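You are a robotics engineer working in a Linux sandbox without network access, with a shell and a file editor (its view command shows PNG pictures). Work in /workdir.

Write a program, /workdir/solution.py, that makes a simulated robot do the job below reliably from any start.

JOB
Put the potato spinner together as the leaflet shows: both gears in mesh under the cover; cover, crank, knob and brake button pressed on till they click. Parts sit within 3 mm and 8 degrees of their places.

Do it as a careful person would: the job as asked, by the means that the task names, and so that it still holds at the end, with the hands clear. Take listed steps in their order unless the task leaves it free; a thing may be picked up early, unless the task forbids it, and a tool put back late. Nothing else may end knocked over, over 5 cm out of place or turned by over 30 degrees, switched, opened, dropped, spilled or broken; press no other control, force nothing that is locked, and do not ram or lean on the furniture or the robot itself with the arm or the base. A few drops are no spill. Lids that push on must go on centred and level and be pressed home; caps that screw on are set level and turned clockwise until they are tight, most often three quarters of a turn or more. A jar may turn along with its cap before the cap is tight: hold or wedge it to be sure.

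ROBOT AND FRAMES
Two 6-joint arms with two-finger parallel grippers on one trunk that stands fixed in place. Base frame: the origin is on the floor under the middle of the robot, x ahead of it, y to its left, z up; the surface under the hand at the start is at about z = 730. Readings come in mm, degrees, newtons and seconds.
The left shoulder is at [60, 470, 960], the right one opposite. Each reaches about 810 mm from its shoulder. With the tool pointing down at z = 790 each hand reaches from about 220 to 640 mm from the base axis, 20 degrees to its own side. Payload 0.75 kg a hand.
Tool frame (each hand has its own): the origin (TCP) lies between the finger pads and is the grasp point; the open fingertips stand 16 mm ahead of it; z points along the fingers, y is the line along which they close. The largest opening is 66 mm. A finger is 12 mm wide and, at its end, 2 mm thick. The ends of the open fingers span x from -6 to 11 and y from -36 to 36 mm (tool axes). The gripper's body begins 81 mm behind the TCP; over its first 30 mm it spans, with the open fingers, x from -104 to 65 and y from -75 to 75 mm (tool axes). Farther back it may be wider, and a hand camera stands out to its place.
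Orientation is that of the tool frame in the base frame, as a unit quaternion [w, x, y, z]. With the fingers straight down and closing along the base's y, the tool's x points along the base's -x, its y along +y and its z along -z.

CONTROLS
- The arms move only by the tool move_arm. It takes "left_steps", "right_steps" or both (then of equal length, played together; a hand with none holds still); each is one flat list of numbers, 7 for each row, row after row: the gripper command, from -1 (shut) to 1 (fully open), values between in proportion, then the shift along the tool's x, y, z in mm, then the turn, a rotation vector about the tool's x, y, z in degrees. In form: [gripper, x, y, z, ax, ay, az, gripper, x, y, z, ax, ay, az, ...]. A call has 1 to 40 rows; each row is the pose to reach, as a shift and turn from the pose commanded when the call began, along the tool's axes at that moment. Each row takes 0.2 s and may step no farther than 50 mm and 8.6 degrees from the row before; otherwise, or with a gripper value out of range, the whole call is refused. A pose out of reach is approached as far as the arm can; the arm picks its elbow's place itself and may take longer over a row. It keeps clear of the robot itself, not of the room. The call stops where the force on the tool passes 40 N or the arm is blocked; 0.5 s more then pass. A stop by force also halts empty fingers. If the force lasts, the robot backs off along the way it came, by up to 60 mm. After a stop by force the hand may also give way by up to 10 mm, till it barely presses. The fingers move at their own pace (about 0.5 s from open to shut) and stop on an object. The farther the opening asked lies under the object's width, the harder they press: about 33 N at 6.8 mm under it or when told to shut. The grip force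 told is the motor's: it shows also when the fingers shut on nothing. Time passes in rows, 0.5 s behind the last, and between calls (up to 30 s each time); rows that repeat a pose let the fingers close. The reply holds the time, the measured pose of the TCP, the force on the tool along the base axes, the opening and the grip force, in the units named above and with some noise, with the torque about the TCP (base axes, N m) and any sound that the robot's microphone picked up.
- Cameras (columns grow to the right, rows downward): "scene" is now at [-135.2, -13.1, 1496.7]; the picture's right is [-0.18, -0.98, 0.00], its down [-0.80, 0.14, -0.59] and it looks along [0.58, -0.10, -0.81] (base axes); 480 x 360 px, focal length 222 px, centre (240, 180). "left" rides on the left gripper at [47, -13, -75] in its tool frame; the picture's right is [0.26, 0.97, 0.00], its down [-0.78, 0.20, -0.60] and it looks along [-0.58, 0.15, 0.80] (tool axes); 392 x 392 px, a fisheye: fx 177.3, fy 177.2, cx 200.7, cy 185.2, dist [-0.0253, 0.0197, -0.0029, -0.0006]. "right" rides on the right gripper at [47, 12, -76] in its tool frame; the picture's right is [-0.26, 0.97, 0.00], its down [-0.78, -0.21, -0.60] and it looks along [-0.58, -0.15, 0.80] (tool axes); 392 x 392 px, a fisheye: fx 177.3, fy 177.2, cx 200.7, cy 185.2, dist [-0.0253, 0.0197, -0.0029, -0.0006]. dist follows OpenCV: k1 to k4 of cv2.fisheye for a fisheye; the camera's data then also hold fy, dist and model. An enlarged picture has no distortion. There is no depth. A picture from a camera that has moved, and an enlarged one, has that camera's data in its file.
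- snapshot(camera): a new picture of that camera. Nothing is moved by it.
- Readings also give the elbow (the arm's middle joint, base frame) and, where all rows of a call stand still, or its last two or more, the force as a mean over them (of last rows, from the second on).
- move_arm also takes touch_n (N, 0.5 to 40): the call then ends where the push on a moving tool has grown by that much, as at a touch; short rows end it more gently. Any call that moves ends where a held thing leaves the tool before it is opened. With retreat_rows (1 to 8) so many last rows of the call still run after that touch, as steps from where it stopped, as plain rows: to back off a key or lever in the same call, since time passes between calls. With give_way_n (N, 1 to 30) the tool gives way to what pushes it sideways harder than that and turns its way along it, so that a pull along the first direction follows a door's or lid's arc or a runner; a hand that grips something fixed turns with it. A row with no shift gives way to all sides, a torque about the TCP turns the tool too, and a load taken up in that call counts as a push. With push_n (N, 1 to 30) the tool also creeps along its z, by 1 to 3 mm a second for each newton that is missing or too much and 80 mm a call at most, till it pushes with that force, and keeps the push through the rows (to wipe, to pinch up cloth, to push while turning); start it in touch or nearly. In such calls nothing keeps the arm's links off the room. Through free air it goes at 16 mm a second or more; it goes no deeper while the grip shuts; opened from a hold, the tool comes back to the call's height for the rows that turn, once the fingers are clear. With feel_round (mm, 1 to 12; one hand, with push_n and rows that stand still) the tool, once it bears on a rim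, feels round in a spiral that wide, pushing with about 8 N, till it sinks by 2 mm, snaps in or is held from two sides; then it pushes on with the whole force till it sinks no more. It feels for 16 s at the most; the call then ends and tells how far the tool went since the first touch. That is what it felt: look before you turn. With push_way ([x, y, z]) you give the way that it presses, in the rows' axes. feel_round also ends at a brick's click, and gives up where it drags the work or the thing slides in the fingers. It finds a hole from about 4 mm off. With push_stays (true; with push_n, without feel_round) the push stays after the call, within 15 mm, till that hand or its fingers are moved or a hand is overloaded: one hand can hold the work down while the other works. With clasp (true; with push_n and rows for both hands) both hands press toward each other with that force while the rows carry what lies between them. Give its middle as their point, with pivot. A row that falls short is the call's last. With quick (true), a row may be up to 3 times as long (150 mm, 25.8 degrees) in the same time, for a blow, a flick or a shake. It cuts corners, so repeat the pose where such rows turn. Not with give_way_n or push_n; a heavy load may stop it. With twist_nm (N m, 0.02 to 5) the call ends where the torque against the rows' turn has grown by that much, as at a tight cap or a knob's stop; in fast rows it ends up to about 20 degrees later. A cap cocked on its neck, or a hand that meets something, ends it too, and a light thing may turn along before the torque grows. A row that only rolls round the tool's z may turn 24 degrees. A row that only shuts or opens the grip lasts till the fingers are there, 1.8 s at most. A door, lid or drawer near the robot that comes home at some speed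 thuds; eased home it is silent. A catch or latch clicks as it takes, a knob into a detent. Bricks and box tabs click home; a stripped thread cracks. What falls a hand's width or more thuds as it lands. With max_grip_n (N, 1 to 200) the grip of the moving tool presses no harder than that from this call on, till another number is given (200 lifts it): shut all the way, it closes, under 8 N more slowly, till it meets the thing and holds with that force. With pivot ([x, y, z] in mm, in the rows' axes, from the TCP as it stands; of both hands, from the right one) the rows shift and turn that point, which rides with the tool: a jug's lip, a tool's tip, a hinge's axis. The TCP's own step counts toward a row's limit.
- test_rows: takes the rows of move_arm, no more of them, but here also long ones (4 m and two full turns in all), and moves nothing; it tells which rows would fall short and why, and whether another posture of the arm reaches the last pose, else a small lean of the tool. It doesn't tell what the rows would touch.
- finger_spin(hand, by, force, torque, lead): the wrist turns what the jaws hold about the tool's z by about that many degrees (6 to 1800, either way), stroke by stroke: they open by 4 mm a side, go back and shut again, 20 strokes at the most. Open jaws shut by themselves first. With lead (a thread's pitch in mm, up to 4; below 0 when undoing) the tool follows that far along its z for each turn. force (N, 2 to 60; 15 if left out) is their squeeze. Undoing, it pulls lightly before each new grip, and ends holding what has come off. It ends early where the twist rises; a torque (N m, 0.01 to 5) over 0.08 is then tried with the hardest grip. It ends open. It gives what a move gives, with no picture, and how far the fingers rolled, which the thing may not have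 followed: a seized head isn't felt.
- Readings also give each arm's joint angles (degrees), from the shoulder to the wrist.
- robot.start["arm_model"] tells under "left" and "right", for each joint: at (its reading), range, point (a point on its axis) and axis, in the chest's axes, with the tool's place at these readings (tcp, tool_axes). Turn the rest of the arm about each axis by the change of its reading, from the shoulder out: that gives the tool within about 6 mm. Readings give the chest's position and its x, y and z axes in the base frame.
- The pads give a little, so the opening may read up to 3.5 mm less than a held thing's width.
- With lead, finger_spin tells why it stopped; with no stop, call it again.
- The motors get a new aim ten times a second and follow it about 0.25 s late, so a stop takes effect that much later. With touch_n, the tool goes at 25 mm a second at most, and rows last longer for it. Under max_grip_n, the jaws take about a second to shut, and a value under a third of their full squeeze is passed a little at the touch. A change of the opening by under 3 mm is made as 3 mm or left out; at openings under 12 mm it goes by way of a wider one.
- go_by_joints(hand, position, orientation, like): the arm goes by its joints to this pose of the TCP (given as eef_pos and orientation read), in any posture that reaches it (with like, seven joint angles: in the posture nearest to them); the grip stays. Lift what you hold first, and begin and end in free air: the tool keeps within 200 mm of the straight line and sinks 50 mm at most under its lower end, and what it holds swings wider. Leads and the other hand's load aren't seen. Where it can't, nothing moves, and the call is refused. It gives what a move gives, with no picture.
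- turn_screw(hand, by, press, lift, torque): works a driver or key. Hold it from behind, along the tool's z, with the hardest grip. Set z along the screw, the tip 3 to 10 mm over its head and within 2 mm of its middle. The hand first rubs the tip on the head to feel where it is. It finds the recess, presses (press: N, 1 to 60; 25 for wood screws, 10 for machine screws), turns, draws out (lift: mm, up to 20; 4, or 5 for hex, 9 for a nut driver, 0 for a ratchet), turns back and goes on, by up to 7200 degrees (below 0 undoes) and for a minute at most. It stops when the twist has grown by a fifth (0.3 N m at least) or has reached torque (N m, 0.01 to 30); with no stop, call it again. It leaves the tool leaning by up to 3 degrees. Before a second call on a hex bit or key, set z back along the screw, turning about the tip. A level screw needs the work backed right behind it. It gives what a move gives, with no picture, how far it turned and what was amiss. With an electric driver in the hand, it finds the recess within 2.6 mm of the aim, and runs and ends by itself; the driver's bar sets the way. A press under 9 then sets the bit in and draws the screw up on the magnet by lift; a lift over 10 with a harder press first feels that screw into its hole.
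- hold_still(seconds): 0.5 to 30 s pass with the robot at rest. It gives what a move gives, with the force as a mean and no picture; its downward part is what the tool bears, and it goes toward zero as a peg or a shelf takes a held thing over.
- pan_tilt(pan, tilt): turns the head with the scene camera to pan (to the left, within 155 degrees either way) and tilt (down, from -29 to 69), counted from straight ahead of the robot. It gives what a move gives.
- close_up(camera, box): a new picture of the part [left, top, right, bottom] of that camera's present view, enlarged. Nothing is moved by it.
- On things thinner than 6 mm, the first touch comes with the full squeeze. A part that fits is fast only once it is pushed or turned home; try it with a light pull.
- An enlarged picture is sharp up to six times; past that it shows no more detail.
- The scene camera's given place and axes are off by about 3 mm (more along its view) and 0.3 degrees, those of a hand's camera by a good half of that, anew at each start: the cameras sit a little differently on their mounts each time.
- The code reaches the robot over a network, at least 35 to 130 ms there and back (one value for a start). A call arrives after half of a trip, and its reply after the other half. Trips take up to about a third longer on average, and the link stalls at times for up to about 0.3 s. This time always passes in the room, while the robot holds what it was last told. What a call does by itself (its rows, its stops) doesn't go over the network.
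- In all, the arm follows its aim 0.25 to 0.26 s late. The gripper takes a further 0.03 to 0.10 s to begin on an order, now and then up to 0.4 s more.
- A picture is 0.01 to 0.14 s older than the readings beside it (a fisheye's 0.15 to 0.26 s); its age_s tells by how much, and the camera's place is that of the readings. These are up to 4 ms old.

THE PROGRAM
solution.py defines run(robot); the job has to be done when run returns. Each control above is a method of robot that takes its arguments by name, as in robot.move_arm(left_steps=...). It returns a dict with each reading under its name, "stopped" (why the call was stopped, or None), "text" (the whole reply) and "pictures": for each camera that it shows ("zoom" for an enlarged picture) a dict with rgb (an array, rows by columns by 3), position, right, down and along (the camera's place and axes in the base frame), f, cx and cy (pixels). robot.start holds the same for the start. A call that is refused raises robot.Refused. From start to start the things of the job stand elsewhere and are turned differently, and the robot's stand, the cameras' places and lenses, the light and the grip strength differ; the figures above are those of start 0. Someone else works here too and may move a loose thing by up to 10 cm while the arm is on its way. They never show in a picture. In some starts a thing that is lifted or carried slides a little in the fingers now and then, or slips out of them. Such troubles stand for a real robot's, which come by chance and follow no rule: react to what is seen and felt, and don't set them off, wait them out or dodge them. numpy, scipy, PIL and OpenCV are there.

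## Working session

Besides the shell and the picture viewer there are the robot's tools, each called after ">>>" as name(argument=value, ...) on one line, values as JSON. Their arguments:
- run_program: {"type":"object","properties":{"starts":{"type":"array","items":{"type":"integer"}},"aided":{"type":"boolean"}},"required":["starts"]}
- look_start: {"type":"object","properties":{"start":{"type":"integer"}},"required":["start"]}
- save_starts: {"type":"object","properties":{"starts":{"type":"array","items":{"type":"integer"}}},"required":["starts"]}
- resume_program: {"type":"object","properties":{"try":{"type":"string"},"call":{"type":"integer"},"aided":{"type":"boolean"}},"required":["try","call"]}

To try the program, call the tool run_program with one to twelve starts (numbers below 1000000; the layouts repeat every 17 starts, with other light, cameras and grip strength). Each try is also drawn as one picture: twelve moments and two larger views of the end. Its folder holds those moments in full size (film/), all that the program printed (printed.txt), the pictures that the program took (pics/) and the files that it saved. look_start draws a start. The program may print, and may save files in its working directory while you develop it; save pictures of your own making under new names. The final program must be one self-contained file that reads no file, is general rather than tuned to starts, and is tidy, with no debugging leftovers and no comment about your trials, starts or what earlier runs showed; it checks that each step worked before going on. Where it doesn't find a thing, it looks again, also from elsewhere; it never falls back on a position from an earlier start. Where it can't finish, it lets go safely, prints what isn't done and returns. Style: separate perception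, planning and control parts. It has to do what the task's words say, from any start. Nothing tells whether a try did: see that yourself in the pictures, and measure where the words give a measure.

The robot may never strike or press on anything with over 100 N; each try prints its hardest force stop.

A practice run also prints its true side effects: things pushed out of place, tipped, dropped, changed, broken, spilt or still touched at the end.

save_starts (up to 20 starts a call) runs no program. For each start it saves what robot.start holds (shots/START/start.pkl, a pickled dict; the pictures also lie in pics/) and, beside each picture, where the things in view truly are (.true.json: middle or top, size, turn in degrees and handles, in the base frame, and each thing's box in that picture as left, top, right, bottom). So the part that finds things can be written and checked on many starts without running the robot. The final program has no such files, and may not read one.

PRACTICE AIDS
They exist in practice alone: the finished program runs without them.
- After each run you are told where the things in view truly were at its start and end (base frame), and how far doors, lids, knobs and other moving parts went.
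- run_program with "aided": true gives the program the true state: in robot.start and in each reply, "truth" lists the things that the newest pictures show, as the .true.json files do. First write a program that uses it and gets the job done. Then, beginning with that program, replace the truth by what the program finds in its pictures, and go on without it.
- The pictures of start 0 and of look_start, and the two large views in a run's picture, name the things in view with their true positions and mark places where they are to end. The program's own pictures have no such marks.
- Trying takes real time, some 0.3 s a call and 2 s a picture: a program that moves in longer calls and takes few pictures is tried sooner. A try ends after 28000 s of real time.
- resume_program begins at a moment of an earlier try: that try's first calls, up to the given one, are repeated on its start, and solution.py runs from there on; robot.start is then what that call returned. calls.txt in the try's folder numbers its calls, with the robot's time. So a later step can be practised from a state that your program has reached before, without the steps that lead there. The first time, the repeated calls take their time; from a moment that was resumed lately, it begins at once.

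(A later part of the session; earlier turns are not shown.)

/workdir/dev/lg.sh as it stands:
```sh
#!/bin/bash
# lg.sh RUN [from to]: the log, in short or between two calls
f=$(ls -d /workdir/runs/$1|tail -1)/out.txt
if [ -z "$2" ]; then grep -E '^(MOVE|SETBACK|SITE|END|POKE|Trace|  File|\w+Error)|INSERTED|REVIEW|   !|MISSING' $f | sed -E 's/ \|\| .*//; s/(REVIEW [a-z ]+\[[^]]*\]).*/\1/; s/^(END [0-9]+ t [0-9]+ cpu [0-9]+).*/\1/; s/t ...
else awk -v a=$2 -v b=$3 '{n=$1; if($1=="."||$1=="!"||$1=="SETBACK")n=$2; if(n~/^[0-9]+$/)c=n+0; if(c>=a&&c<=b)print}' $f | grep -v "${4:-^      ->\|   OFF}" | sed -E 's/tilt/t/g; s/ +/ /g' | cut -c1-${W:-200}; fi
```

View /workdir/pics/a.png

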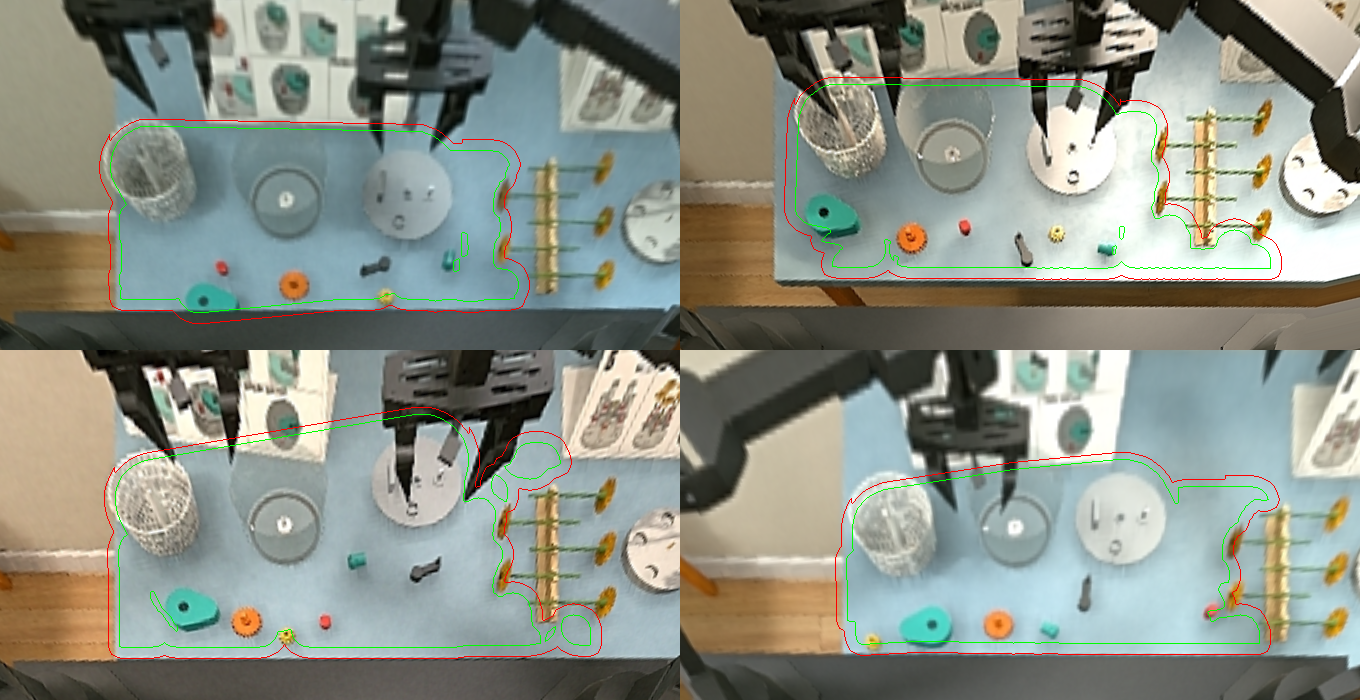

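>>> run_program(starts=[3,15,16,24,27,26,19,38,23,39,25,29], aided=true)

```text
start 3: the program ran to its end; ended at 1235 s after 991 calls; force stops 0; side effects: none; picture: runs/031_start3/film.png
truly, at the start (base frame, mm): spinner bowl middle [452.0, 112.0, 777.0], turned 102.0 degrees; spinner basket middle [487.0, 378.0, 782.0], turned 125.0 degrees; spinner lid middle [462.0, -144.0, 749.0], turned -96.0 degrees; small gear middle [247.0, -98.0, 738.0], turned -44.0 degrees; large gear middle [273.0, 96.0, 747.0], turned 93.0 degrees; gear cover middle [231.0, 267.0, 742.0], turned 86.0 degrees; spinner crank middle [310.0, -76.0, 744.0], turned 109.0 degrees; crank knob middle [321.0, -231.0, 743.0], turned -9.0 degrees; brake button middle [305.0, 246.0, 742.0], turned 177.0 degrees; yellow silk gerbera middle [335.0, -412.0, 759.0], turned 106.0 degrees; yellow silk gerbera middle [445.0, -412.0, 759.0], turned 106.0 degrees; spinner leaflet middle [715.0, 68.0, 863.0], turned -91.0 degrees; wooden flower rest middle [390.0, -442.0, 746.0], turned -90.0 degrees
truly, at the end (base frame, mm): spinner bowl middle [337.0, 51.0, 777.0], turned 56.0 degrees; spinner basket middle [338.0, 51.0, 793.0], turned 140.0 degrees; spinner lid middle [338.0, 51.0, 835.0], turned 50.0 degrees; large gear middle [368.0, 86.0, 849.0], turned -39.0 degrees; gear cover middle [358.0, 74.0, 841.0], turned 53.0 degrees; spinner crank middle [382.0, 103.0, 868.0], turned 51.0 degrees; crank knob middle [398.0, 122.0, 882.0], turned -102.0 degrees; brake button middle [378.0, 2.0, 841.0], turned -134.0 degrees; yellow silk gerbera middle [280.0, -472.0, 759.0], turned -74.0 degrees; yellow silk gerbera middle [390.0, -472.0, 759.0], turned -74.0 degrees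; wooden flower rest middle [390.0, -442.0, 746.0], turned -90.0 degrees; yellow silk gerbera middle [335.0, -412.0, 759.0], turned 106.0 degrees; yellow silk gerbera middle [500.0, -472.0, 759.0], turned -74.0 degrees; yellow silk gerbera middle [445.0, -414.0, 759.0], turned 106.0 degrees; marble foot middle [400.0, -685.0, 745.0], turned 0.0 degrees; glass flower tube middle [330.0, -828.0, 785.0], turned -90.0 degrees
The spinner is together.

start 15: the program ran to its end; ended at 1337 s after 1154 calls; force stops 0; side effects: none; picture: runs/031_start15/film.png
truly, at the start (base frame, mm): spinner bowl middle [495.0, 50.0, 777.0], turned 110.0 degrees; spinner basket middle [520.0, 350.0, 782.0], turned -180.0 degrees; spinner lid middle [536.0, -234.0, 749.0], turned 13.0 degrees; small gear middle [314.0, -64.0, 738.0], turned 12.0 degrees; large gear middle [304.0, 132.0, 747.0], turned -92.0 degrees; gear cover middle [341.0, 298.0, 742.0], turned 163.0 degrees; spinner crank middle [306.0, 30.0, 744.0], turned 141.0 degrees; crank knob middle [279.0, -195.0, 743.0], turned -142.0 degrees; brake button middle [377.0, -140.0, 742.0], turned -9.0 degrees; yellow silk gerbera middle [385.0, -462.0, 759.0], turned 106.0 degrees; yellow silk gerbera middle [495.0, -462.0, 759.0], turned 106.0 degrees; wooden flower rest middle [440.0, -492.0, 746.0], turned -90.0 degrees
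truly, at the end (base frame, mm): spinner bowl middle [468.0, 2.0, 777.0], turned 31.0 degrees; spinner basket middle [468.0, 1.0, 793.0], turned 103.0 degrees; spinner lid middle [468.0, 1.0, 835.0], turned 100.0 degrees; large gear middle [461.0, 46.0, 849.0], turned -86.0 degrees; gear cover middle [463.0, 31.0, 841.0], turned 100.0 degrees; spinner crank middle [459.0, 68.0, 868.0], turned 94.0 degrees; crank knob middle [458.0, 93.0, 882.0], turned -162.0 degrees; brake button middle [531.0, 0.0, 841.0], turned -83.0 degrees; yellow silk gerbera middle [330.0, -522.0, 759.0], turned -74.0 degrees; yellow silk gerbera middle [385.0, -462.0, 759.0], turned 106.0 degrees; yellow silk gerbera middle [440.0, -522.0, 759.0], turned -74.0 degrees; wooden flower rest middle [440.0, -492.0, 746.0], turned -90.0 degrees; yellow silk gerbera middle [495.0, -462.0, 759.0], turned 106.0 degrees; yellow silk gerbera middle [550.0, -522.0, 759.0], turned -74.0 degrees; marble foot middle [450.0, -735.0, 745.0], turned 0.0 degrees
Setback: the large gear is not where it was.
Setback: the crank does not go on.
The spinner is together.

start 16: the program ran to its end; ended at 1182 s after 981 calls; force stops 0; side effects: none; picture: runs/031_start16/film.png
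truly, at the start (base frame, mm): spinner bowl middle [541.0, 146.0, 777.0], turned 165.0 degrees; spinner basket middle [571.0, 362.0, 782.0], turned -88.0 degrees; spinner lid middle [552.0, -106.0, 749.0], turned -76.0 degrees; small gear middle [377.0, -76.0, 738.0], turned 10.0 degrees; large gear middle [366.0, 232.0, 747.0], turned -93.0 degrees; gear cover middle [405.0, 395.0, 742.0], turned 78.0 degrees; spinner crank middle [341.0, -5.0, 744.0], turned 23.0 degrees; crank knob middle [343.0, -180.0, 743.0], turned 74.0 degrees; brake button middle [384.0, 118.0, 742.0], turned -162.0 degrees; yellow silk gerbera middle [435.0, -362.0, 759.0], turned 106.0 degrees; yellow silk gerbera middle [545.0, -362.0, 759.0], turned 106.0 degrees
truly, at the end (base frame, mm): spinner bowl middle [389.0, 37.0, 777.0], turned -151.0 degrees; spinner basket middle [389.0, 36.0, 793.0], turned -40.0 degrees; spinner lid middle [389.0, 35.0, 835.0], turned 49.0 degrees; gear cover middle [409.0, 58.0, 841.0], turned 51.0 degrees; spinner crank middle [433.0, 87.0, 868.0], turned 50.0 degrees; crank knob middle [449.0, 106.0, 882.0], turned -95.0 degrees; brake button middle [428.0, -14.0, 841.0], turned 52.0 degrees; yellow silk gerbera middle [380.0, -422.0, 759.0], turned -74.0 degrees; yellow silk gerbera middle [490.0, -422.0, 759.0], turned -74.0 degrees; yellow silk gerbera middle [435.0, -362.0, 759.0], turned 106.0 degrees; wooden flower rest middle [490.0, -392.0, 746.0], turned -90.0 degrees; marble foot middle [500.0, -635.0, 745.0], turned 0.0 degrees; glass flower tube middle [370.0, -778.0, 785.0], turned -90.0 degrees; yellow silk gerbera middle [600.0, -422.0, 759.0], turned -74.0 degrees; glass flower tube middle [430.0, -778.0, 785.0], turned -90.0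 degrees; yellow silk gerbera middle [545.0, -362.0, 759.0], turned 106.0 degrees
The spinner is together.

start 24: the program ran to its end; ended at 1201 s after 922 calls; force stops 0; side effects: none; picture: runs/031_start24/film.png
truly, at the start (base frame, mm): spinner bowl middle [578.0, 76.0, 777.0], turned -86.0 degrees; spinner basket middle [573.0, 362.0, 782.0], turned -93.0 degrees; spinner lid middle [540.0, -177.0, 749.0], turned -168.0 degrees; small gear middle [569.0, 219.0, 738.0], turned 133.0 degrees; large gear middle [422.0, 133.0, 747.0], turned -178.0 degrees; gear cover middle [374.0, 268.0, 742.0], turned 130.0 degrees; spinner crank middle [334.0, -143.0, 744.0], turned -52.0 degrees; crank knob middle [348.0, 55.0, 743.0], turned -95.0 degrees; brake button middle [304.0, 166.0, 742.0], turned 21.0 degrees; yellow silk gerbera middle [435.0, -412.0, 759.0], turned 106.0 degrees; yellow silk gerbera middle [545.0, -412.0, 759.0], turned 106.0 degrees
truly, at the end (base frame, mm): spinner bowl middle [406.0, 16.0, 777.0], turned -118.0 degrees; spinner basket middle [406.0, 17.0, 793.0], turned 171.0 degrees; spinner lid middle [407.0, 17.0, 835.0], turned -99.0 degrees; gear cover middle [403.0, -13.0, 841.0], turned -100.0 degrees; spinner crank middle [397.0, -50.0, 868.0], turned -96.0 degrees; crank knob middle [394.0, -76.0, 882.0], turned 169.0 degrees; brake button middle [348.0, 38.0, 841.0], turned 0.0 degrees; yellow silk gerbera middle [380.0, -472.0, 759.0], turned -74.0 degrees; yellow silk gerbera middle [490.0, -472.0, 759.0], turned -74.0 degrees; yellow silk gerbera middle [435.0, -412.0, 759.0], turned 106.0 degrees; wooden flower rest middle [490.0, -442.0, 746.0], turned -90.0 degrees; yellow silk gerbera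 middle [545.0, -412.0, 759.0], turned 106.0 degrees; yellow silk gerbera middle [600.0, -472.0, 759.0], turned -74.0 degrees; marble foot middle [500.0, -685.0, 745.0], turned 0.0 degrees; glass flower tube middle [370.0, -828.0, 785.0], turned -90.0 degrees; glass flower tube middle [430.0, -828.0, 785.0], turned -90.0 degrees
The spinner is together.

start 27: the program ran to its end; ended at 1267 s after 1020 calls; force stops 0; side effects: none; picture: runs/031_start27/film.png
truly, at the start (base frame, mm): spinner bowl middle [586.0, 109.0, 777.0], turned 85.0 degrees; spinner basket middle [566.0, 357.0, 782.0], turned 178.0 degrees; spinner lid middle [541.0, -123.0, 749.0], turned 93.0 degrees; small gear middle [342.0, -142.0, 738.0], turned -140.0 degrees; large gear middle [421.0, 239.0, 747.0], turned -109.0 degrees; gear cover middle [373.0, 375.0, 742.0], turned 136.0 degrees; spinner crank middle [438.0, 93.0, 744.0], turned -71.0 degrees; crank knob middle [379.0, 88.0, 743.0], turned 53.0 degrees; brake button middle [381.0, 19.0, 742.0], turned 7.0 degrees
truly, at the end (base frame, mm): spinner bowl middle [388.0, 39.0, 777.0], turned -40.0 degrees; spinner basket middle [388.0, 39.0, 793.0], turned 21.0 degrees; spinner lid middle [389.0, 38.0, 835.0], turned 110.0 degrees; large gear middle [373.0, 81.0, 849.0], turned 17.0 degrees; gear cover middle [378.0, 67.0, 841.0], turned 111.0 degrees; spinner crank middle [367.0, 102.0, 868.0], turned 107.0 degrees; crank knob middle [359.0, 127.0, 882.0], turned -112.0 degrees; brake button middle [451.0, 48.0, 841.0], turned -10.0 degrees; yellow silk gerbera middle [380.0, -472.0, 759.0], turned -74.0 degrees; yellow silk gerbera middle [490.0, -472.0, 759.0], turned -74.0 degrees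; yellow silk gerbera middle [435.0, -412.0, 759.0], turned 106.0 degrees; wooden flower rest middle [490.0, -442.0, 746.0], turned -90.0 degrees; yellow silk gerbera middle [545.0, -412.0, 759.0], turned 106.0 degrees; marble foot middle [500.0, -685.0, 745.0], turned 0.0 degrees; yellow silk gerbera middle [600.0, -472.0, 759.0], turned -74.0 degrees; glass flower tube middle [370.0, -828.0, 785.0], turned -90.0 degrees
Setback: the basket is not where it was.
The spinner is together.

start 26: the program ran to its end; ended at 1251 s after 941 calls; force stops 0; side effects: none; picture: runs/031_start26/film.png
truly, at the start (base frame, mm): spinner bowl middle [507.0, 53.0, 777.0], turned -19.0 degrees; spinner basket middle [542.0, 286.0, 782.0], turned -88.0 degrees; spinner lid middle [531.0, -196.0, 749.0], turned -91.0 degrees; small gear middle [314.0, -341.0, 738.0], turned -12.0 degrees; large gear middle [313.0, 159.0, 747.0], turned -49.0 degrees; gear cover middle [321.0, 302.0, 742.0], turned -151.0 degrees; spinner crank middle [340.0, -154.0, 744.0], turned -105.0 degrees; crank knob middle [348.0, 42.0, 743.0], turned 100.0 degrees; brake button middle [362.0, -277.0, 742.0], turned -96.0 degrees; yellow silk gerbera middle [385.0, -462.0, 759.0], turned 106.0 degrees; yellow silk gerbera middle [495.0, -462.0, 759.0], turned 106.0 degrees; wooden flower rest middle [440.0, -492.0, 746.0], turned -90.0 degrees
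truly, at the end (base frame, mm): spinner bowl middle [418.0, 8.0, 777.0], turned -38.0 degrees; spinner basket middle [418.0, 9.0, 793.0], turned 180.0 degrees; spinner lid middle [419.0, 10.0, 835.0], turned 0.0 degrees; large gear middle [464.0, 10.0, 849.0], turned 2.0 degrees; gear cover middle [449.0, 9.0, 841.0], turned 2.0 degrees; spinner crank middle [486.0, 10.0, 868.0], turned 2.0 degrees; crank knob middle [512.0, 11.0, 882.0], turned -111.0 degrees; brake button middle [407.0, -52.0, 841.0], turned 145.0 degrees; yellow silk gerbera middle [330.0, -522.0, 759.0], turned -74.0 degrees; yellow silk gerbera middle [385.0, -462.0, 759.0], turned 106.0 degrees; yellow silk gerbera middle [440.0, -522.0, 759.0], turned -74.0 degrees; wooden flower rest middle [440.0, -492.0, 746.0], turned -90.0 degrees; yellow silk gerbera middle [495.0, -462.0, 759.0], turned 106.0 degrees; yellow silk gerbera middle [550.0, -522.0, 759.0], turned -74.0 degrees; marble foot middle [450.0, -735.0, 745.0], turned 0.0 degrees
Setback: the bowl is not where it was.
The spinner is together.

start 19: the program ran to its end; ended at 1113 s after 909 calls; force stops 0; side effects: none; picture: runs/031_start19/film.png
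truly, at the start (base frame, mm): spinner bowl middle [487.0, 12.0, 777.0], turned 0.0 degrees; spinner basket middle [461.0, 254.0, 782.0], turned -123.0 degrees; spinner lid middle [505.0, -208.0, 749.0], turned -89.0 degrees; small gear middle [247.0, 311.0, 738.0], turned -74.0 degrees; large gear middle [286.0, 47.0, 747.0], turned -72.0 degrees; gear cover middle [273.0, 198.0, 742.0], turned -80.0 degrees; spinner crank middle [350.0, -137.0, 744.0], turned -7.0 degrees; crank knob middle [271.0, -62.0, 743.0], turned 61.0 degrees; brake button middle [311.0, -398.0, 742.0], turned 68.0 degrees; yellow silk gerbera middle [445.0, -512.0, 759.0], turned 106.0 degrees; yellow silk gerbera middle [335.0, -512.0, 759.0], turned 106.0 degrees; wooden flower rest middle [390.0, -542.0, 746.0], turned -90.0 degrees; spinner leaflet middle [720.0, 21.0, 863.0], turned -88.0 degrees; yellow silk gerbera middle [390.0, -572.0, 759.0], turned -74.0 degrees; yellow silk gerbera middle [500.0, -572.0, 759.0], turned -74.0 degrees; yellow silk gerbera middle [280.0, -572.0, 759.0], turned -74.0 degrees
truly, at the end (base frame, mm): spinner bowl middle [461.0, 12.0, 777.0], turned -66.0 degrees; spinner basket middle [461.0, 12.0, 793.0], turned -85.0 degrees; spinner lid middle [461.0, 12.0, 835.0], turned 90.0 degrees; large gear middle [462.0, 57.0, 849.0], turned -7.0 degrees; gear cover middle [462.0, 42.0, 841.0], turned 93.0 degrees; spinner crank middle [465.0, 79.0, 868.0], turned 83.0 degrees; crank knob middle [468.0, 104.0, 882.0], turned -137.0 degrees; brake button middle [523.0, -1.0, 841.0], turned -179.0 degrees; yellow silk gerbera middle [335.0, -512.0, 759.0], turned 106.0 degrees; yellow silk gerbera middle [445.0, -512.0, 759.0], turned 106.0 degrees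; wooden flower rest middle [390.0, -542.0, 746.0], turned -90.0 degrees; yellow silk gerbera middle [280.0, -572.0, 759.0], turned -74.0 degrees; yellow silk gerbera middle [390.0, -572.0, 759.0], turned -74.0 degrees; yellow silk gerbera middle [500.0, -572.0, 759.0], turned -74.0 degrees; marble foot middle [400.0, -785.0, 745.0], turned 0.0 degrees
The spinner is together.

start 38: the program ran to its end; ended at 1217 s after 919 calls; force stops 0; side effects: none; picture: runs/031_start38/film.png
truly, at the start (base frame, mm): spinner bowl middle [449.0, -75.0, 777.0], turned -64.0 degrees; spinner basket middle [463.0, 185.0, 782.0], turned -162.0 degrees; spinner lid middle [435.0, -322.0, 749.0], turned 178.0 degrees; small gear middle [273.0, -161.0, 738.0], turned 72.0 degrees; large gear middle [269.0, 7.0, 747.0], turned -157.0 degrees; gear cover middle [271.0, 213.0, 742.0], turned 167.0 degrees; spinner crank middle [287.0, -270.0, 744.0], turned 127.0 degrees; crank knob middle [243.0, -68.0, 743.0], turned 174.0 degrees; brake button middle [270.0, -347.0, 742.0], turned 46.0 degrees; yellow silk gerbera middle [335.0, -562.0, 759.0], turned 106.0 degrees; yellow silk gerbera middle [445.0, -562.0, 759.0], turned 106.0 degrees; wooden flower rest middle [390.0, -592.0, 746.0], turned -90.0 degrees; yellow silk gerbera middle [280.0, -622.0, 759.0], turned -74.0 degrees; yellow silk gerbera middle [390.0, -622.0, 759.0], turned -74.0 degrees; spinner leaflet middle [705.0, -9.0, 863.0], turned -91.0 degrees; yellow silk gerbera middle [500.0, -622.0, 759.0], turned -74.0 degrees
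truly, at the end (base frame, mm): spinner bowl middle [429.0, -15.0, 777.0], turned -46.0 degrees; spinner basket middle [429.0, -15.0, 793.0], turned -70.0 degrees; spinner lid middle [430.0, -16.0, 835.0], turned -70.0 degrees; large gear middle [446.0, -59.0, 849.0], turned 18.0 degrees; gear cover middle [440.0, -44.0, 841.0], turned -70.0 degrees; spinner crank middle [255.0, -320.0, 741.0], turned -11.0 degrees; crank knob middle [364.0, -433.0, 742.0], turned 73.0 degrees; brake button middle [271.0, -350.0, 742.0], turned 47.0 degrees; yellow silk gerbera middle [335.0, -562.0, 759.0], turned 106.0 degrees; yellow silk gerbera middle [445.0, -562.0, 759.0], turned 106.0 degrees; wooden flower rest middle [390.0, -592.0, 746.0], turned -90.0 degrees; yellow silk gerbera middle [280.0, -622.0, 759.0], turned -74.0 degrees; yellow silk gerbera middle [390.0, -622.0, 759.0], turned -74.0 degrees; yellow silk gerbera middle [500.0, -622.0, 759.0], turned -74.0 degrees
Setback: the lid has fallen out of the fingers.
Setback: the crank has fallen out of the fingers.
Setback: the crank is not where it was.
Setback: the crank is not where it was.
Setback: the crank is nowhere to be seen.
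Setback: the crank is not where it was.
Setback: the crank is nowhere to be seen.
Giving up: the crank is nowhere to be seen.
Not done: the crank is not on; the knob is not on; the brake button is not on.

start 23: the program ran to its end; ended at 1277 s after 980 calls; force stops 0; side effects: none; picture: runs/031_start23/film.png
truly, at the start (base frame, mm): spinner bowl middle [489.0, 73.0, 777.0], turned -88.0 degrees; spinner basket middle [503.0, 301.0, 782.0], turned -119.0 degrees; spinner lid middle [490.0, -191.0, 749.0], turned 1.0 degrees; small gear middle [346.0, 8.0, 738.0], turned 3.0 degrees; large gear middle [340.0, 145.0, 747.0], turned 82.0 degrees; gear cover middle [312.0, 270.0, 742.0], turned -73.0 degrees; spinner crank middle [339.0, -58.0, 744.0], turned 152.0 degrees; crank knob middle [342.0, -184.0, 743.0], turned -58.0 degrees; brake button middle [310.0, -270.0, 742.0], turned 133.0 degrees; yellow silk gerbera middle [385.0, -412.0, 759.0], turned 106.0 degrees; yellow silk gerbera middle [495.0, -412.0, 759.0], turned 106.0 degrees; wooden flower rest middle [440.0, -442.0, 746.0], turned -90.0 degrees
truly, at the end (base frame, mm): spinner bowl middle [350.0, -11.0, 777.0], turned -107.0 degrees; spinner basket middle [351.0, -12.0, 793.0], turned -105.0 degrees; spinner lid middle [350.0, -12.0, 835.0], turned 80.0 degrees; large gear middle [358.0, 33.0, 849.0], turned 177.0 degrees; gear cover middle [355.0, 18.0, 841.0], turned 80.0 degrees; spinner crank middle [359.0, 55.0, 868.0], turned 87.0 degrees; crank knob middle [360.0, 81.0, 882.0], turned -92.0 degrees; brake button middle [409.0, -35.0, 841.0], turned 56.0 degrees; yellow silk gerbera middle [330.0, -472.0, 759.0], turned -74.0 degrees; yellow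 silk gerbera middle [440.0, -472.0, 759.0], turned -74.0 degrees; yellow silk gerbera middle [385.0, -412.0, 759.0], turned 106.0 degrees; wooden flower rest middle [440.0, -442.0, 746.0], turned -90.0 degrees; yellow silk gerbera middle [495.0, -412.0, 759.0], turned 106.0 degrees; yellow silk gerbera middle [550.0, -472.0, 759.0], turned -74.0 degrees; marble foot middle [450.0, -685.0, 745.0], turned 0.0 degrees; glass flower tube middle [320.0, -828.0, 785.0], turned -90.0 degrees
Setback: the large gear is not where it was.
The spinner is together.

start 39: the program ran to its end; ended at 1384 s after 1137 calls; force stops 0; side effects: none; picture: runs/031_start39/film.png
truly, at the start (base frame, mm): spinner bowl middle [596.0, 103.0, 777.0], turned -89.0 degrees; spinner basket middle [615.0, 367.0, 782.0], turned -10.0 degrees; spinner lid middle [654.0, -156.0, 749.0], turned -90.0 degrees; small gear middle [414.0, -150.0, 738.0], turned 76.0 degrees; large gear middle [406.0, 105.0, 747.0], turned 157.0 degrees; gear cover middle [454.0, 336.0, 742.0], turned 100.0 degrees; spinner crank middle [490.0, -65.0, 744.0], turned -153.0 degrees; crank knob middle [510.0, -258.0, 743.0], turned -93.0 degrees; brake button middle [497.0, -162.0, 742.0], turned -177.0 degrees; yellow silk gerbera middle [485.0, -412.0, 759.0], turned 106.0 degrees; yellow silk gerbera middle [595.0, -412.0, 759.0], turned 106.0 degrees
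truly, at the end (base frame, mm): spinner bowl middle [454.0, -47.0, 777.0], turned -167.0 degrees; spinner basket middle [454.0, -47.0, 793.0], turned 0.0 degrees; spinner lid middle [455.0, -45.0, 835.0], turned -90.0 degrees; gear cover middle [455.0, -76.0, 841.0], turned -92.0 degrees; spinner crank middle [456.0, -113.0, 868.0], turned -87.0 degrees; crank knob middle [458.0, -139.0, 882.0], turned -50.0 degrees; brake button middle [393.0, -33.0, 841.0], turned 50.0 degrees; yellow silk gerbera middle [430.0, -472.0, 759.0], turned -74.0 degrees; yellow silk gerbera middle [485.0, -412.0, 759.0], turned 106.0 degrees; yellow silk gerbera middle [540.0, -472.0, 759.0], turned -74.0 degrees; wooden flower rest middle [540.0, -442.0, 746.0], turned -90.0 degrees; yellow silk gerbera middle [595.0, -412.0, 759.0], turned 106.0 degrees; marble foot middle [550.0, -685.0, 745.0], turned 0.0 degrees; glass flower tube middle [420.0, -828.0, 785.0], turned -90.0 degrees; yellow silk gerbera middle [650.0, -472.0, 759.0], turned -74.0 degrees; glass flower tube middle [480.0, -828.0, 785.0], turned -90.0 degrees
Setback: the bowl is not where it was.
The spinner is together.

start 25: the program ran to its end; ended at 1164 s after 959 calls; force stops 0; side effects: none; picture: runs/031_start25/film.png
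truly, at the start (base frame, mm): spinner bowl middle [505.0, 115.0, 777.0], turned -104.0 degrees; spinner basket middle [520.0, 369.0, 782.0], turned 6.0 degrees; spinner lid middle [596.0, -163.0, 749.0], turned -88.0 degrees; small gear middle [273.0, 110.0, 738.0], turned -77.0 degrees; large gear middle [304.0, 196.0, 747.0], turned -96.0 degrees; gear cover middle [324.0, 307.0, 742.0], turned 87.0 degrees; spinner crank middle [412.0, -183.0, 744.0], turned -66.0 degrees; crank knob middle [428.0, -37.0, 743.0], turned -75.0 degrees; brake button middle [298.0, 29.0, 742.0], turned 136.0 degrees; yellow silk gerbera middle [385.0, -412.0, 759.0], turned 106.0 degrees; yellow silk gerbera middle [495.0, -412.0, 759.0], turned 106.0 degrees; spinner leaflet middle [768.0, 225.0, 863.0], turned -99.0 degrees; wooden flower rest middle [440.0, -442.0, 746.0], turned -90.0 degrees
truly, at the end (base frame, mm): spinner bowl middle [441.0, 0.0, 777.0], turned -138.0 degrees; spinner basket middle [442.0, 0.0, 793.0], turned 110.0 degrees; spinner lid middle [442.0, 0.0, 835.0], turned -70.0 degrees; large gear middle [458.0, -43.0, 849.0], turned 23.0 degrees; gear cover middle [454.0, -28.0, 841.0], turned -73.0 degrees; spinner crank middle [467.0, -63.0, 868.0], turned -67.0 degrees; crank knob middle [477.0, -86.0, 882.0], turned 179.0 degrees; brake button middle [380.0, -10.0, 841.0], turned -161.0 degrees; yellow silk gerbera middle [330.0, -472.0, 759.0], turned -74.0 degrees; yellow silk gerbera middle [440.0, -472.0, 759.0], turned -74.0 degrees; yellow silk gerbera middle [385.0, -412.0, 759.0], turned 106.0 degrees; wooden flower rest middle [440.0, -442.0, 746.0], turned -90.0 degrees; yellow silk gerbera middle [495.0, -412.0, 759.0], turned 106.0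 degrees; yellow silk gerbera middle [550.0, -472.0, 759.0], turned -74.0 degrees; marble foot middle [450.0, -685.0, 745.0], turned 0.0 degrees; glass flower tube middle [320.0, -828.0, 785.0], turned -90.0 degrees
Setback: the small gear is not where it was.
The spinner is together.

start 29: the program ran to its end; ended at 1230 s after 1003 calls; force stops 0; side effects: none; picture: runs/031_start29/film.png
truly, at the start (base frame, mm): spinner bowl middle [494.0, 43.0, 777.0], turned -16.0 degrees; spinner basket middle [541.0, 292.0, 782.0], turned -173.0 degrees; spinner lid middle [547.0, -232.0, 749.0], turned -11.0 degrees; small gear middle [250.0, 91.0, 738.0], turned 13.0 degrees; large gear middle [273.0, 229.0, 747.0], turned -75.0 degrees; gear cover middle [280.0, 346.0, 742.0], turned -150.0 degrees; spinner crank middle [316.0, -205.0, 744.0], turned 37.0 degrees; crank knob middle [316.0, 7.0, 743.0], turned -144.0 degrees; brake button middle [306.0, 114.0, 742.0], turned 27.0 degrees; yellow silk gerbera middle [385.0, -462.0, 759.0], turned 106.0 degrees; yellow silk gerbera middle [495.0, -462.0, 759.0], turned 106.0 degrees
truly, at the end (base frame, mm): spinner bowl middle [462.0, -35.0, 777.0], turned -82.0 degrees; spinner basket middle [462.0, -36.0, 793.0], turned -111.0 degrees; spinner lid middle [463.0, -36.0, 835.0], turned 159.0 degrees; gear cover middle [436.0, -24.0, 841.0], turned 162.0 degrees; spinner crank middle [400.0, -13.0, 868.0], turned 163.0 degrees; crank knob middle [375.0, -5.0, 882.0], turned 160.0 degrees; brake button middle [497.0, 18.0, 841.0], turned -85.0 degrees; yellow silk gerbera middle [330.0, -522.0, 759.0], turned -74.0 degrees; yellow silk gerbera middle [385.0, -462.0, 759.0],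 turned 106.0 degrees; yellow silk gerbera middle [440.0, -522.0, 759.0], turned -74.0 degrees; wooden flower rest middle [440.0, -492.0, 746.0], turned -90.0 degrees; yellow silk gerbera middle [495.0, -462.0, 759.0], turned 106.0 degrees; yellow silk gerbera middle [550.0, -522.0, 759.0], turned -74.0 degrees; marble foot middle [450.0, -735.0, 745.0], turned 0.0 degrees
Setback: the bowl is not where it was.
The spinner is together.
```

```bash
cd /workdir; python dev/st.py 031; dev/lg.sh 031_start19 | tail -12;  dev/lg.sh 031_start23 | tail -12; dev/lg.sh 031_start15 | tail -24; grep -E 'sight crank' runs/031_start{19,23}/out.txt | cut -c1-180 | tail -22
```

```text
basket       n 12 fail 1 score [7.  7.2] held dz -0.1+-0.2 dxy max 2.8 ins z 0.6+-0.9 rev z 1.2+-0.7 down z [-0.7  0.6  3.5] xy 1.2
     gate [0.2 0.3 0.6 0.7 0.8 1.4 1.5 2.3 2.4 2.6 2.9 3.6]
lid          n 12 fail 0 score [6.8 7.2] held dz 0.4+-0.4 dxy max 2.7 ins z -1.6+-0.7 rev z -0.7+-1.4 down z [-2.2  0.   3. ] xy 2.1
     gate [0.2 0.4 0.6 0.6 0.7 0.9 0.9 0.9 1.  1.1 1.3 1.6]
small gear   n 12 fail 0 score [7.1 7.5] held dz -0.0+-0.4 dxy max 2.9 ins z 2.7+-0.3 rev z 2.9+-1.6 down z [-0.8  0.   0.7] xy 3.5
     gate [0.1 0.3 0.4 0.4 0.4 0.6 0.7 1.4 1.5 1.6 1.7 3.6]
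large gear   n 15 fail 3 score [7.3 7.6] held dz 0.2+-0.3 dxy max 4.1 ins z 1.0+-0.8 rev z 1.3+-0.7 down z [-0.7  0.   2.5] xy 1.1
     gate [0.1 0.4 0.4 0.4 0.4 0.5 0.7 0.7 0.7 0.8 0.9 1.  1.3 1.5]
cover        n 12 fail 0 score [6.5 7.5] held dz 0.5+-0.4 dxy max 3.3 ins z 2.0+-0.6 rev z 1.0+-0.5 down z [-0.8  0.6  1.2] xy 1.1
     gate [0.1 0.1 0.2 0.4 0.5 0.6 0.9 1.1 1.4 1.7 2.5 2.7]
crank        n 19 fail 8 score [6.8 7.6] held dz 0.3+-0.3 dxy max 3.7 ins z 2.5+-0.4 rev z 1.5+-1.2 down z [-0.9  0.1  2.9] xy 2.1
     gate [0.1 0.1 0.2 0.4 0.4 0.6 0.6 0.7 0.7 0.8 0.9 1.  1.  1.6 1.6 2.2 2.3]
knob         n 15 fail 4 score [7. 8.] held dz 1.2+-0.8 dxy max 3.4 ins z 0.7+-0.6 rev z 1.4+-0.7 down z [-0.7  0.2  2.4] xy 1.8
     gate [0.4 0.4 0.4 0.5 0.6 0.7 0.8 0.8 1.  1.  1.  1.1 1.2 1.9 2.4]
brake button n 12 fail 1 score [5.5 6.8] held dz -0.2+-0.4 dxy max 3.2 ins z 1.6+-1.1 rev z 0.9+-1.5 down z [-0.8 -0.2  4.7] xy 1.5
     gate [0.1 0.3 0.5 0.5 0.7 0.8 0.9 1.  1.1 1.2 1.2 1.8]
 ! 674 l [462. 54. 890.] F [ 1. 0. 22.] heard: snap
MOVE knob left stop w27 8.7 [267. -70.4 755.7] t [ -8.6 -13.6] yaw 59.9 > [330.4 155.4 754.7] t [11.2 11.2] yaw -135.0
MOVE knob left final w27 4.5 [337.7 161.8 752.7] t [-28. -28.3] yaw 45.3 > [457.3 96.7 901.3] t [33.2 15.9] yaw 25.6
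 INSERTED knob [ 2.8 0.6 0.1 -0.4 -0.6 0.5]
 REVIEW knob [ 0.4 2. 1.4 -3.1 1. -0. ]
POKE knob left 0.2348976332836006
 ! 824 l [468. 94. 919.] F [ 2. 6. 14.] heard: snap
MOVE brake button right final w24 2.9 [ 307.6 -395.5 759.1] t [ 11.2 -26.2] yaw 112.7 > [521.5 -6.9 857.6] t [19.9 20.6] yaw -134.1
 ! 889 r [517. -1. 859.] F [-1. -1. 6.] heard: snap
 INSERTED brake button [-0.8 -0.3 0.7 -0.1 0.2 -0.1]
 REVIEW brake button [-1.3 -1.6 1.8 0.1 -0.7 0. ]
END 909 t 1113 cpu 73
MOVE knob right stop w34 13.5 [ 341.4 -190.4 753.8] t [8.4 4.8] yaw 30.0 > [ 421.2 -166.9 752.6] t [-23.1 6.4] yaw 160.0
MOVE knob right final w27 5.1 [ 412. -180.7 752.7] t [10.5 38.4] yaw -105.4 > [369.6 71. 900.7] t [-3.3 36.7] yaw 95.1
 INSERTED knob [ 0.1 1.6 1.1 0.6 -0.3 -0.1]
 REVIEW knob [ 1.2 -0.1 2.4 -1.2 -0.9 0. ]
POKE knob left 0.003155389745296971
POKE knob left 0.003231930314442877
 ! 903 l [366. 78. 915.] F [ 0. -3. 1.] heard: snap
MOVE brake button right final w24 0.3 [ 314.6 -275.3 758.3] t [-9.7 1.2] yaw 171.9 > [411.5 -40.6 856.5] t [-0.8 9.9] yaw 94.7
 INSERTED brake button [ 1.7 1.4 1.6 0.7 -0.5 -0. ]
 ! 966 r [412. -38. 858.] F [-6. -6. -0.] heard: snap
 REVIEW brake button [-0.1 0. 0.7 0. 0. 0. ]
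END 980 t 1277 cpu 69
 INSERTED crank [ 0.7 -0.2 10.4 0.3 -0.1 0.1]
 INSERTED crank [ 1.5 -1.3 13.3 -0.3 -0. 3.1]
 INSERTED crank [ 0.9 -0.2 10.4 1.4 0.5 -2.7]
 INSERTED crank [ 0.4 -2.2 13.1 -0.4 -0.5 0.1]
SETBACK 734 the crank does not go on
MOVE crank left final w26 1.2 [321.3 14.8 751.8] t [17.5 -8.8] yaw 153.8 > [464.3 43.3 874. ] t [ 8.1 -17.8] yaw 114.4
 INSERTED crank [-0.1 0. 10.2 -0.1 0.2 -0.4]
 INSERTED crank [ 0.3 -0.2 10.4 -0.3 -0.3 -0.2]
 INSERTED crank [ 1.6 -0.7 11.7 -0.1 0.2 2.7]
 INSERTED crank [-0.4 0.7 2.5 0.1 -0.2 -2.9]
 REVIEW crank [-0.4 0.6 2.8 -0.7 -0.2 -3. ]
POKE crank left 0.5106057941360286
 ! 932 l [466. 42. 889.] F [-3. 3. 21.] heard: snap
MOVE knob right final w27 6.6 [ 291.5 -193.4 755.1] t [-11. -8.2] yaw -144.1 > [450.4 83. 898.3] t [49.7 20.6] yaw -157.4
 INSERTED knob [ 1.4 1.8 12.9 0.3 -1.2 0.2]
 INSERTED knob [ 1. 1.9 0.3 0.8 -0.9 0.2]
 REVIEW knob [ 1.7 0.3 0.2 -1.7 -1.5 0. ]
POKE knob left 0.25840276545330965
 ! 1071 l [465. 83. 917.] F [-1. 7. 14.] heard: snap
MOVE brake button right final w24 2.8 [ 380.7 -150.4 760.3] t [-11.2 26.1] yaw -67.5 > [531.9 -9.1 857.6] t [22.5 17.8] yaw -141.6
 ! 1132 r [530. -8. 858.] F [1. 0. 2.] heard: snap
 INSERTED brake button [-0.2 -0.6 0.8 -0.1 0.2 0.2]
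 REVIEW brake button [ 0.2 0.1 0.7 0.1 -0.2 0. ]
END 1154 t 1337 cpu 72
runs/031_start19/out.txt:43 r sight crank v25 score 0.78 n 424 share 1.00 [ 328.4 -137.6  732.9] tilt [0.1 0.5] yaw -8.5 d [ 1.9 -3.1  2.9 -0.5  0.  -1.5]
runs/031_start19/out.txt:592 r sight crank v108 score 0.80 n 411 share 1.00 [ 328.8 -134.5  731.7] tilt [-0.2  0. ] yaw -6.1 d [ 2.3  0.   1.7 -0.  -0.2  0.8]
runs/031_start19/out.txt:601 r sight crank v109 score 0.78 n 522 share 1.00 [ 328.  -134.5  731.6] tilt [-0. -0.] yaw -6.1 d [-0.   0.2  0.2 -0.   0.1 -0. ]
runs/031_start19/out.txt:650 r sight crank v116 score 0.77 n 529 share 1.00 [459.8  59.7 856.3] tilt [0.  0.4] yaw 85.6 d [-0.2 -0.5  1.9 -0.  -0.3  1.2]
runs/031_start19/out.txt:656 l sight crank v119 score 0.73 n 512 share 1.00 [461.2  54.5 855.5] tilt [0.1 0.2] yaw 84.7 d [-0.7  0.   1.5 -0.7 -0.2  0.4]
runs/031_start19/out.txt:740 l sight crank v126 score 0.70 n 676 share 1.00 [463.   53.9 855.7] tilt [-0.1  0.2] yaw 84.9 d [-0.3  0.5  1.5 -1.2  0.7 -0. ]
runs/031_start19/out.txt:803 l sight crank v135 score 0.75 n 663 share 1.00 [461.4  54.4 855.6] tilt [-0.9  1.1] yaw 82.3 d [ 0.5  1.6  2.8 -1.9 -0.3 -3.6]
runs/031_start19/out.txt:810 l sight crank v139 score 0.69 n 668 share 1.00 [460.7  54.3 856.5] tilt [1.  1.8] yaw 82.1 d [-1.1  1.3  3.5 -2.1  1.5 -0. ]
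runs/031_start19/out.txt:837 r sight crank v142 score 0.79 n 218 share 0.64 [458.2  58.2 855.5] tilt [-0.   2.2] yaw 82.3 d [-0.7 -0.2  0.6 -2.6 -0.2 -1.6]
runs/031_start23/out.txt:56 r sight crank v30 score 0.76 n 445 share 1.00 [362.6 -74.4 730. ] tilt [-0.1  0.9] yaw 152.8 d [ 2.6 -4.7 -0.  -0.9 -0.   1. ]
runs/031_start23/out.txt:116 r sight crank v37 score 0.76 n 435 share 1.00 [359.3 -69.  730.4] tilt [0.3 0.6] yaw 152.4 d [-1.9  4.2  0.5 -0.2  0.2  0.5]
runs/031_start23/out.txt:124 r sight crank v38 score 0.71 n 526 share 1.00 [360.7 -69.4 730. ] tilt [-0.3 -0.5] yaw 152.2 d [ 0.5 -0.5 -0.2  1.  -0.4 -0.3]
runs/031_start23/out.txt:630 r sight crank v101 score 0.74 n 401 share 1.00 [ 303.7 -342.1  731.3] tilt [-0.2  0.4] yaw -119.9 d [-0.5  0.5  1.3 -0.4 -0.2 -0.1]
runs/031_start23/out.txt:637 r sight crank v102 score 0.65 n 485 share 1.00 [ 303.8 -342.6  731. ] tilt [-0.2  0.5] yaw -119.9 d [ 0.5 -0.4 -0.1 -0.1 -0.  -0.1]
runs/031_start23/out.txt:686 r sight crank v109 score 0.77 n 504 share 1.00 [362.6  34.2 854. ] tilt [-0.2  0.5] yaw 79.7 d [-0.9  0.5  1.9 -0.2 -0.7  0.3]
runs/031_start23/out.txt:692 l sight crank v112 score 0.75 n 528 share 1.00 [360.6  34.1 855.6] tilt [-0.1 -0. ] yaw 79.5 d [-0.4  0.3  2.1  0.  -0.4  0.1]
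runs/031_start23/out.txt:777 r sight crank v119 score 0.75 n 572 share 1.00 [362.1  35.8 855. ] tilt [-0.6 -0.1] yaw 79.3 d [-0.5 -1.   1.6  0.  -0.5 -0.9]
runs/031_start23/out.txt:848 r sight crank v128 score 0.71 n 527 share 1.00 [359.6  34.4 854.5] tilt [1.5 2.1] yaw 79.7 d [-2.9  0.3  3.4 -0.9  0.6 -0.6]
runs/031_start23/out.txt:855 l sight crank v132 score 0.73 n 633 share 0.93 [359.9  34.6 856.4] tilt [1.1 1.7] yaw 80.1 d [-1.7  1.9  4.3 -1.3  0.7 -2.7]
runs/031_start23/out.txt:880 l sight crank v134 score 0.76 n 618 share 0.92 [359.3  32.  856.3] tilt [0.9 2. ] yaw 82.4 d [-1.3  0.4  4.2 -0.6  0.4 -0.2]
runs/031_start23/out.txt:915 r sight crank v137 score 0.80 n 94 share 1.00 [358.7  33.4 853.6] tilt [-0.   0.5] yaw 85.9 d [-0.3  0.5  0.3 -0.1  0.2  1.5]
```

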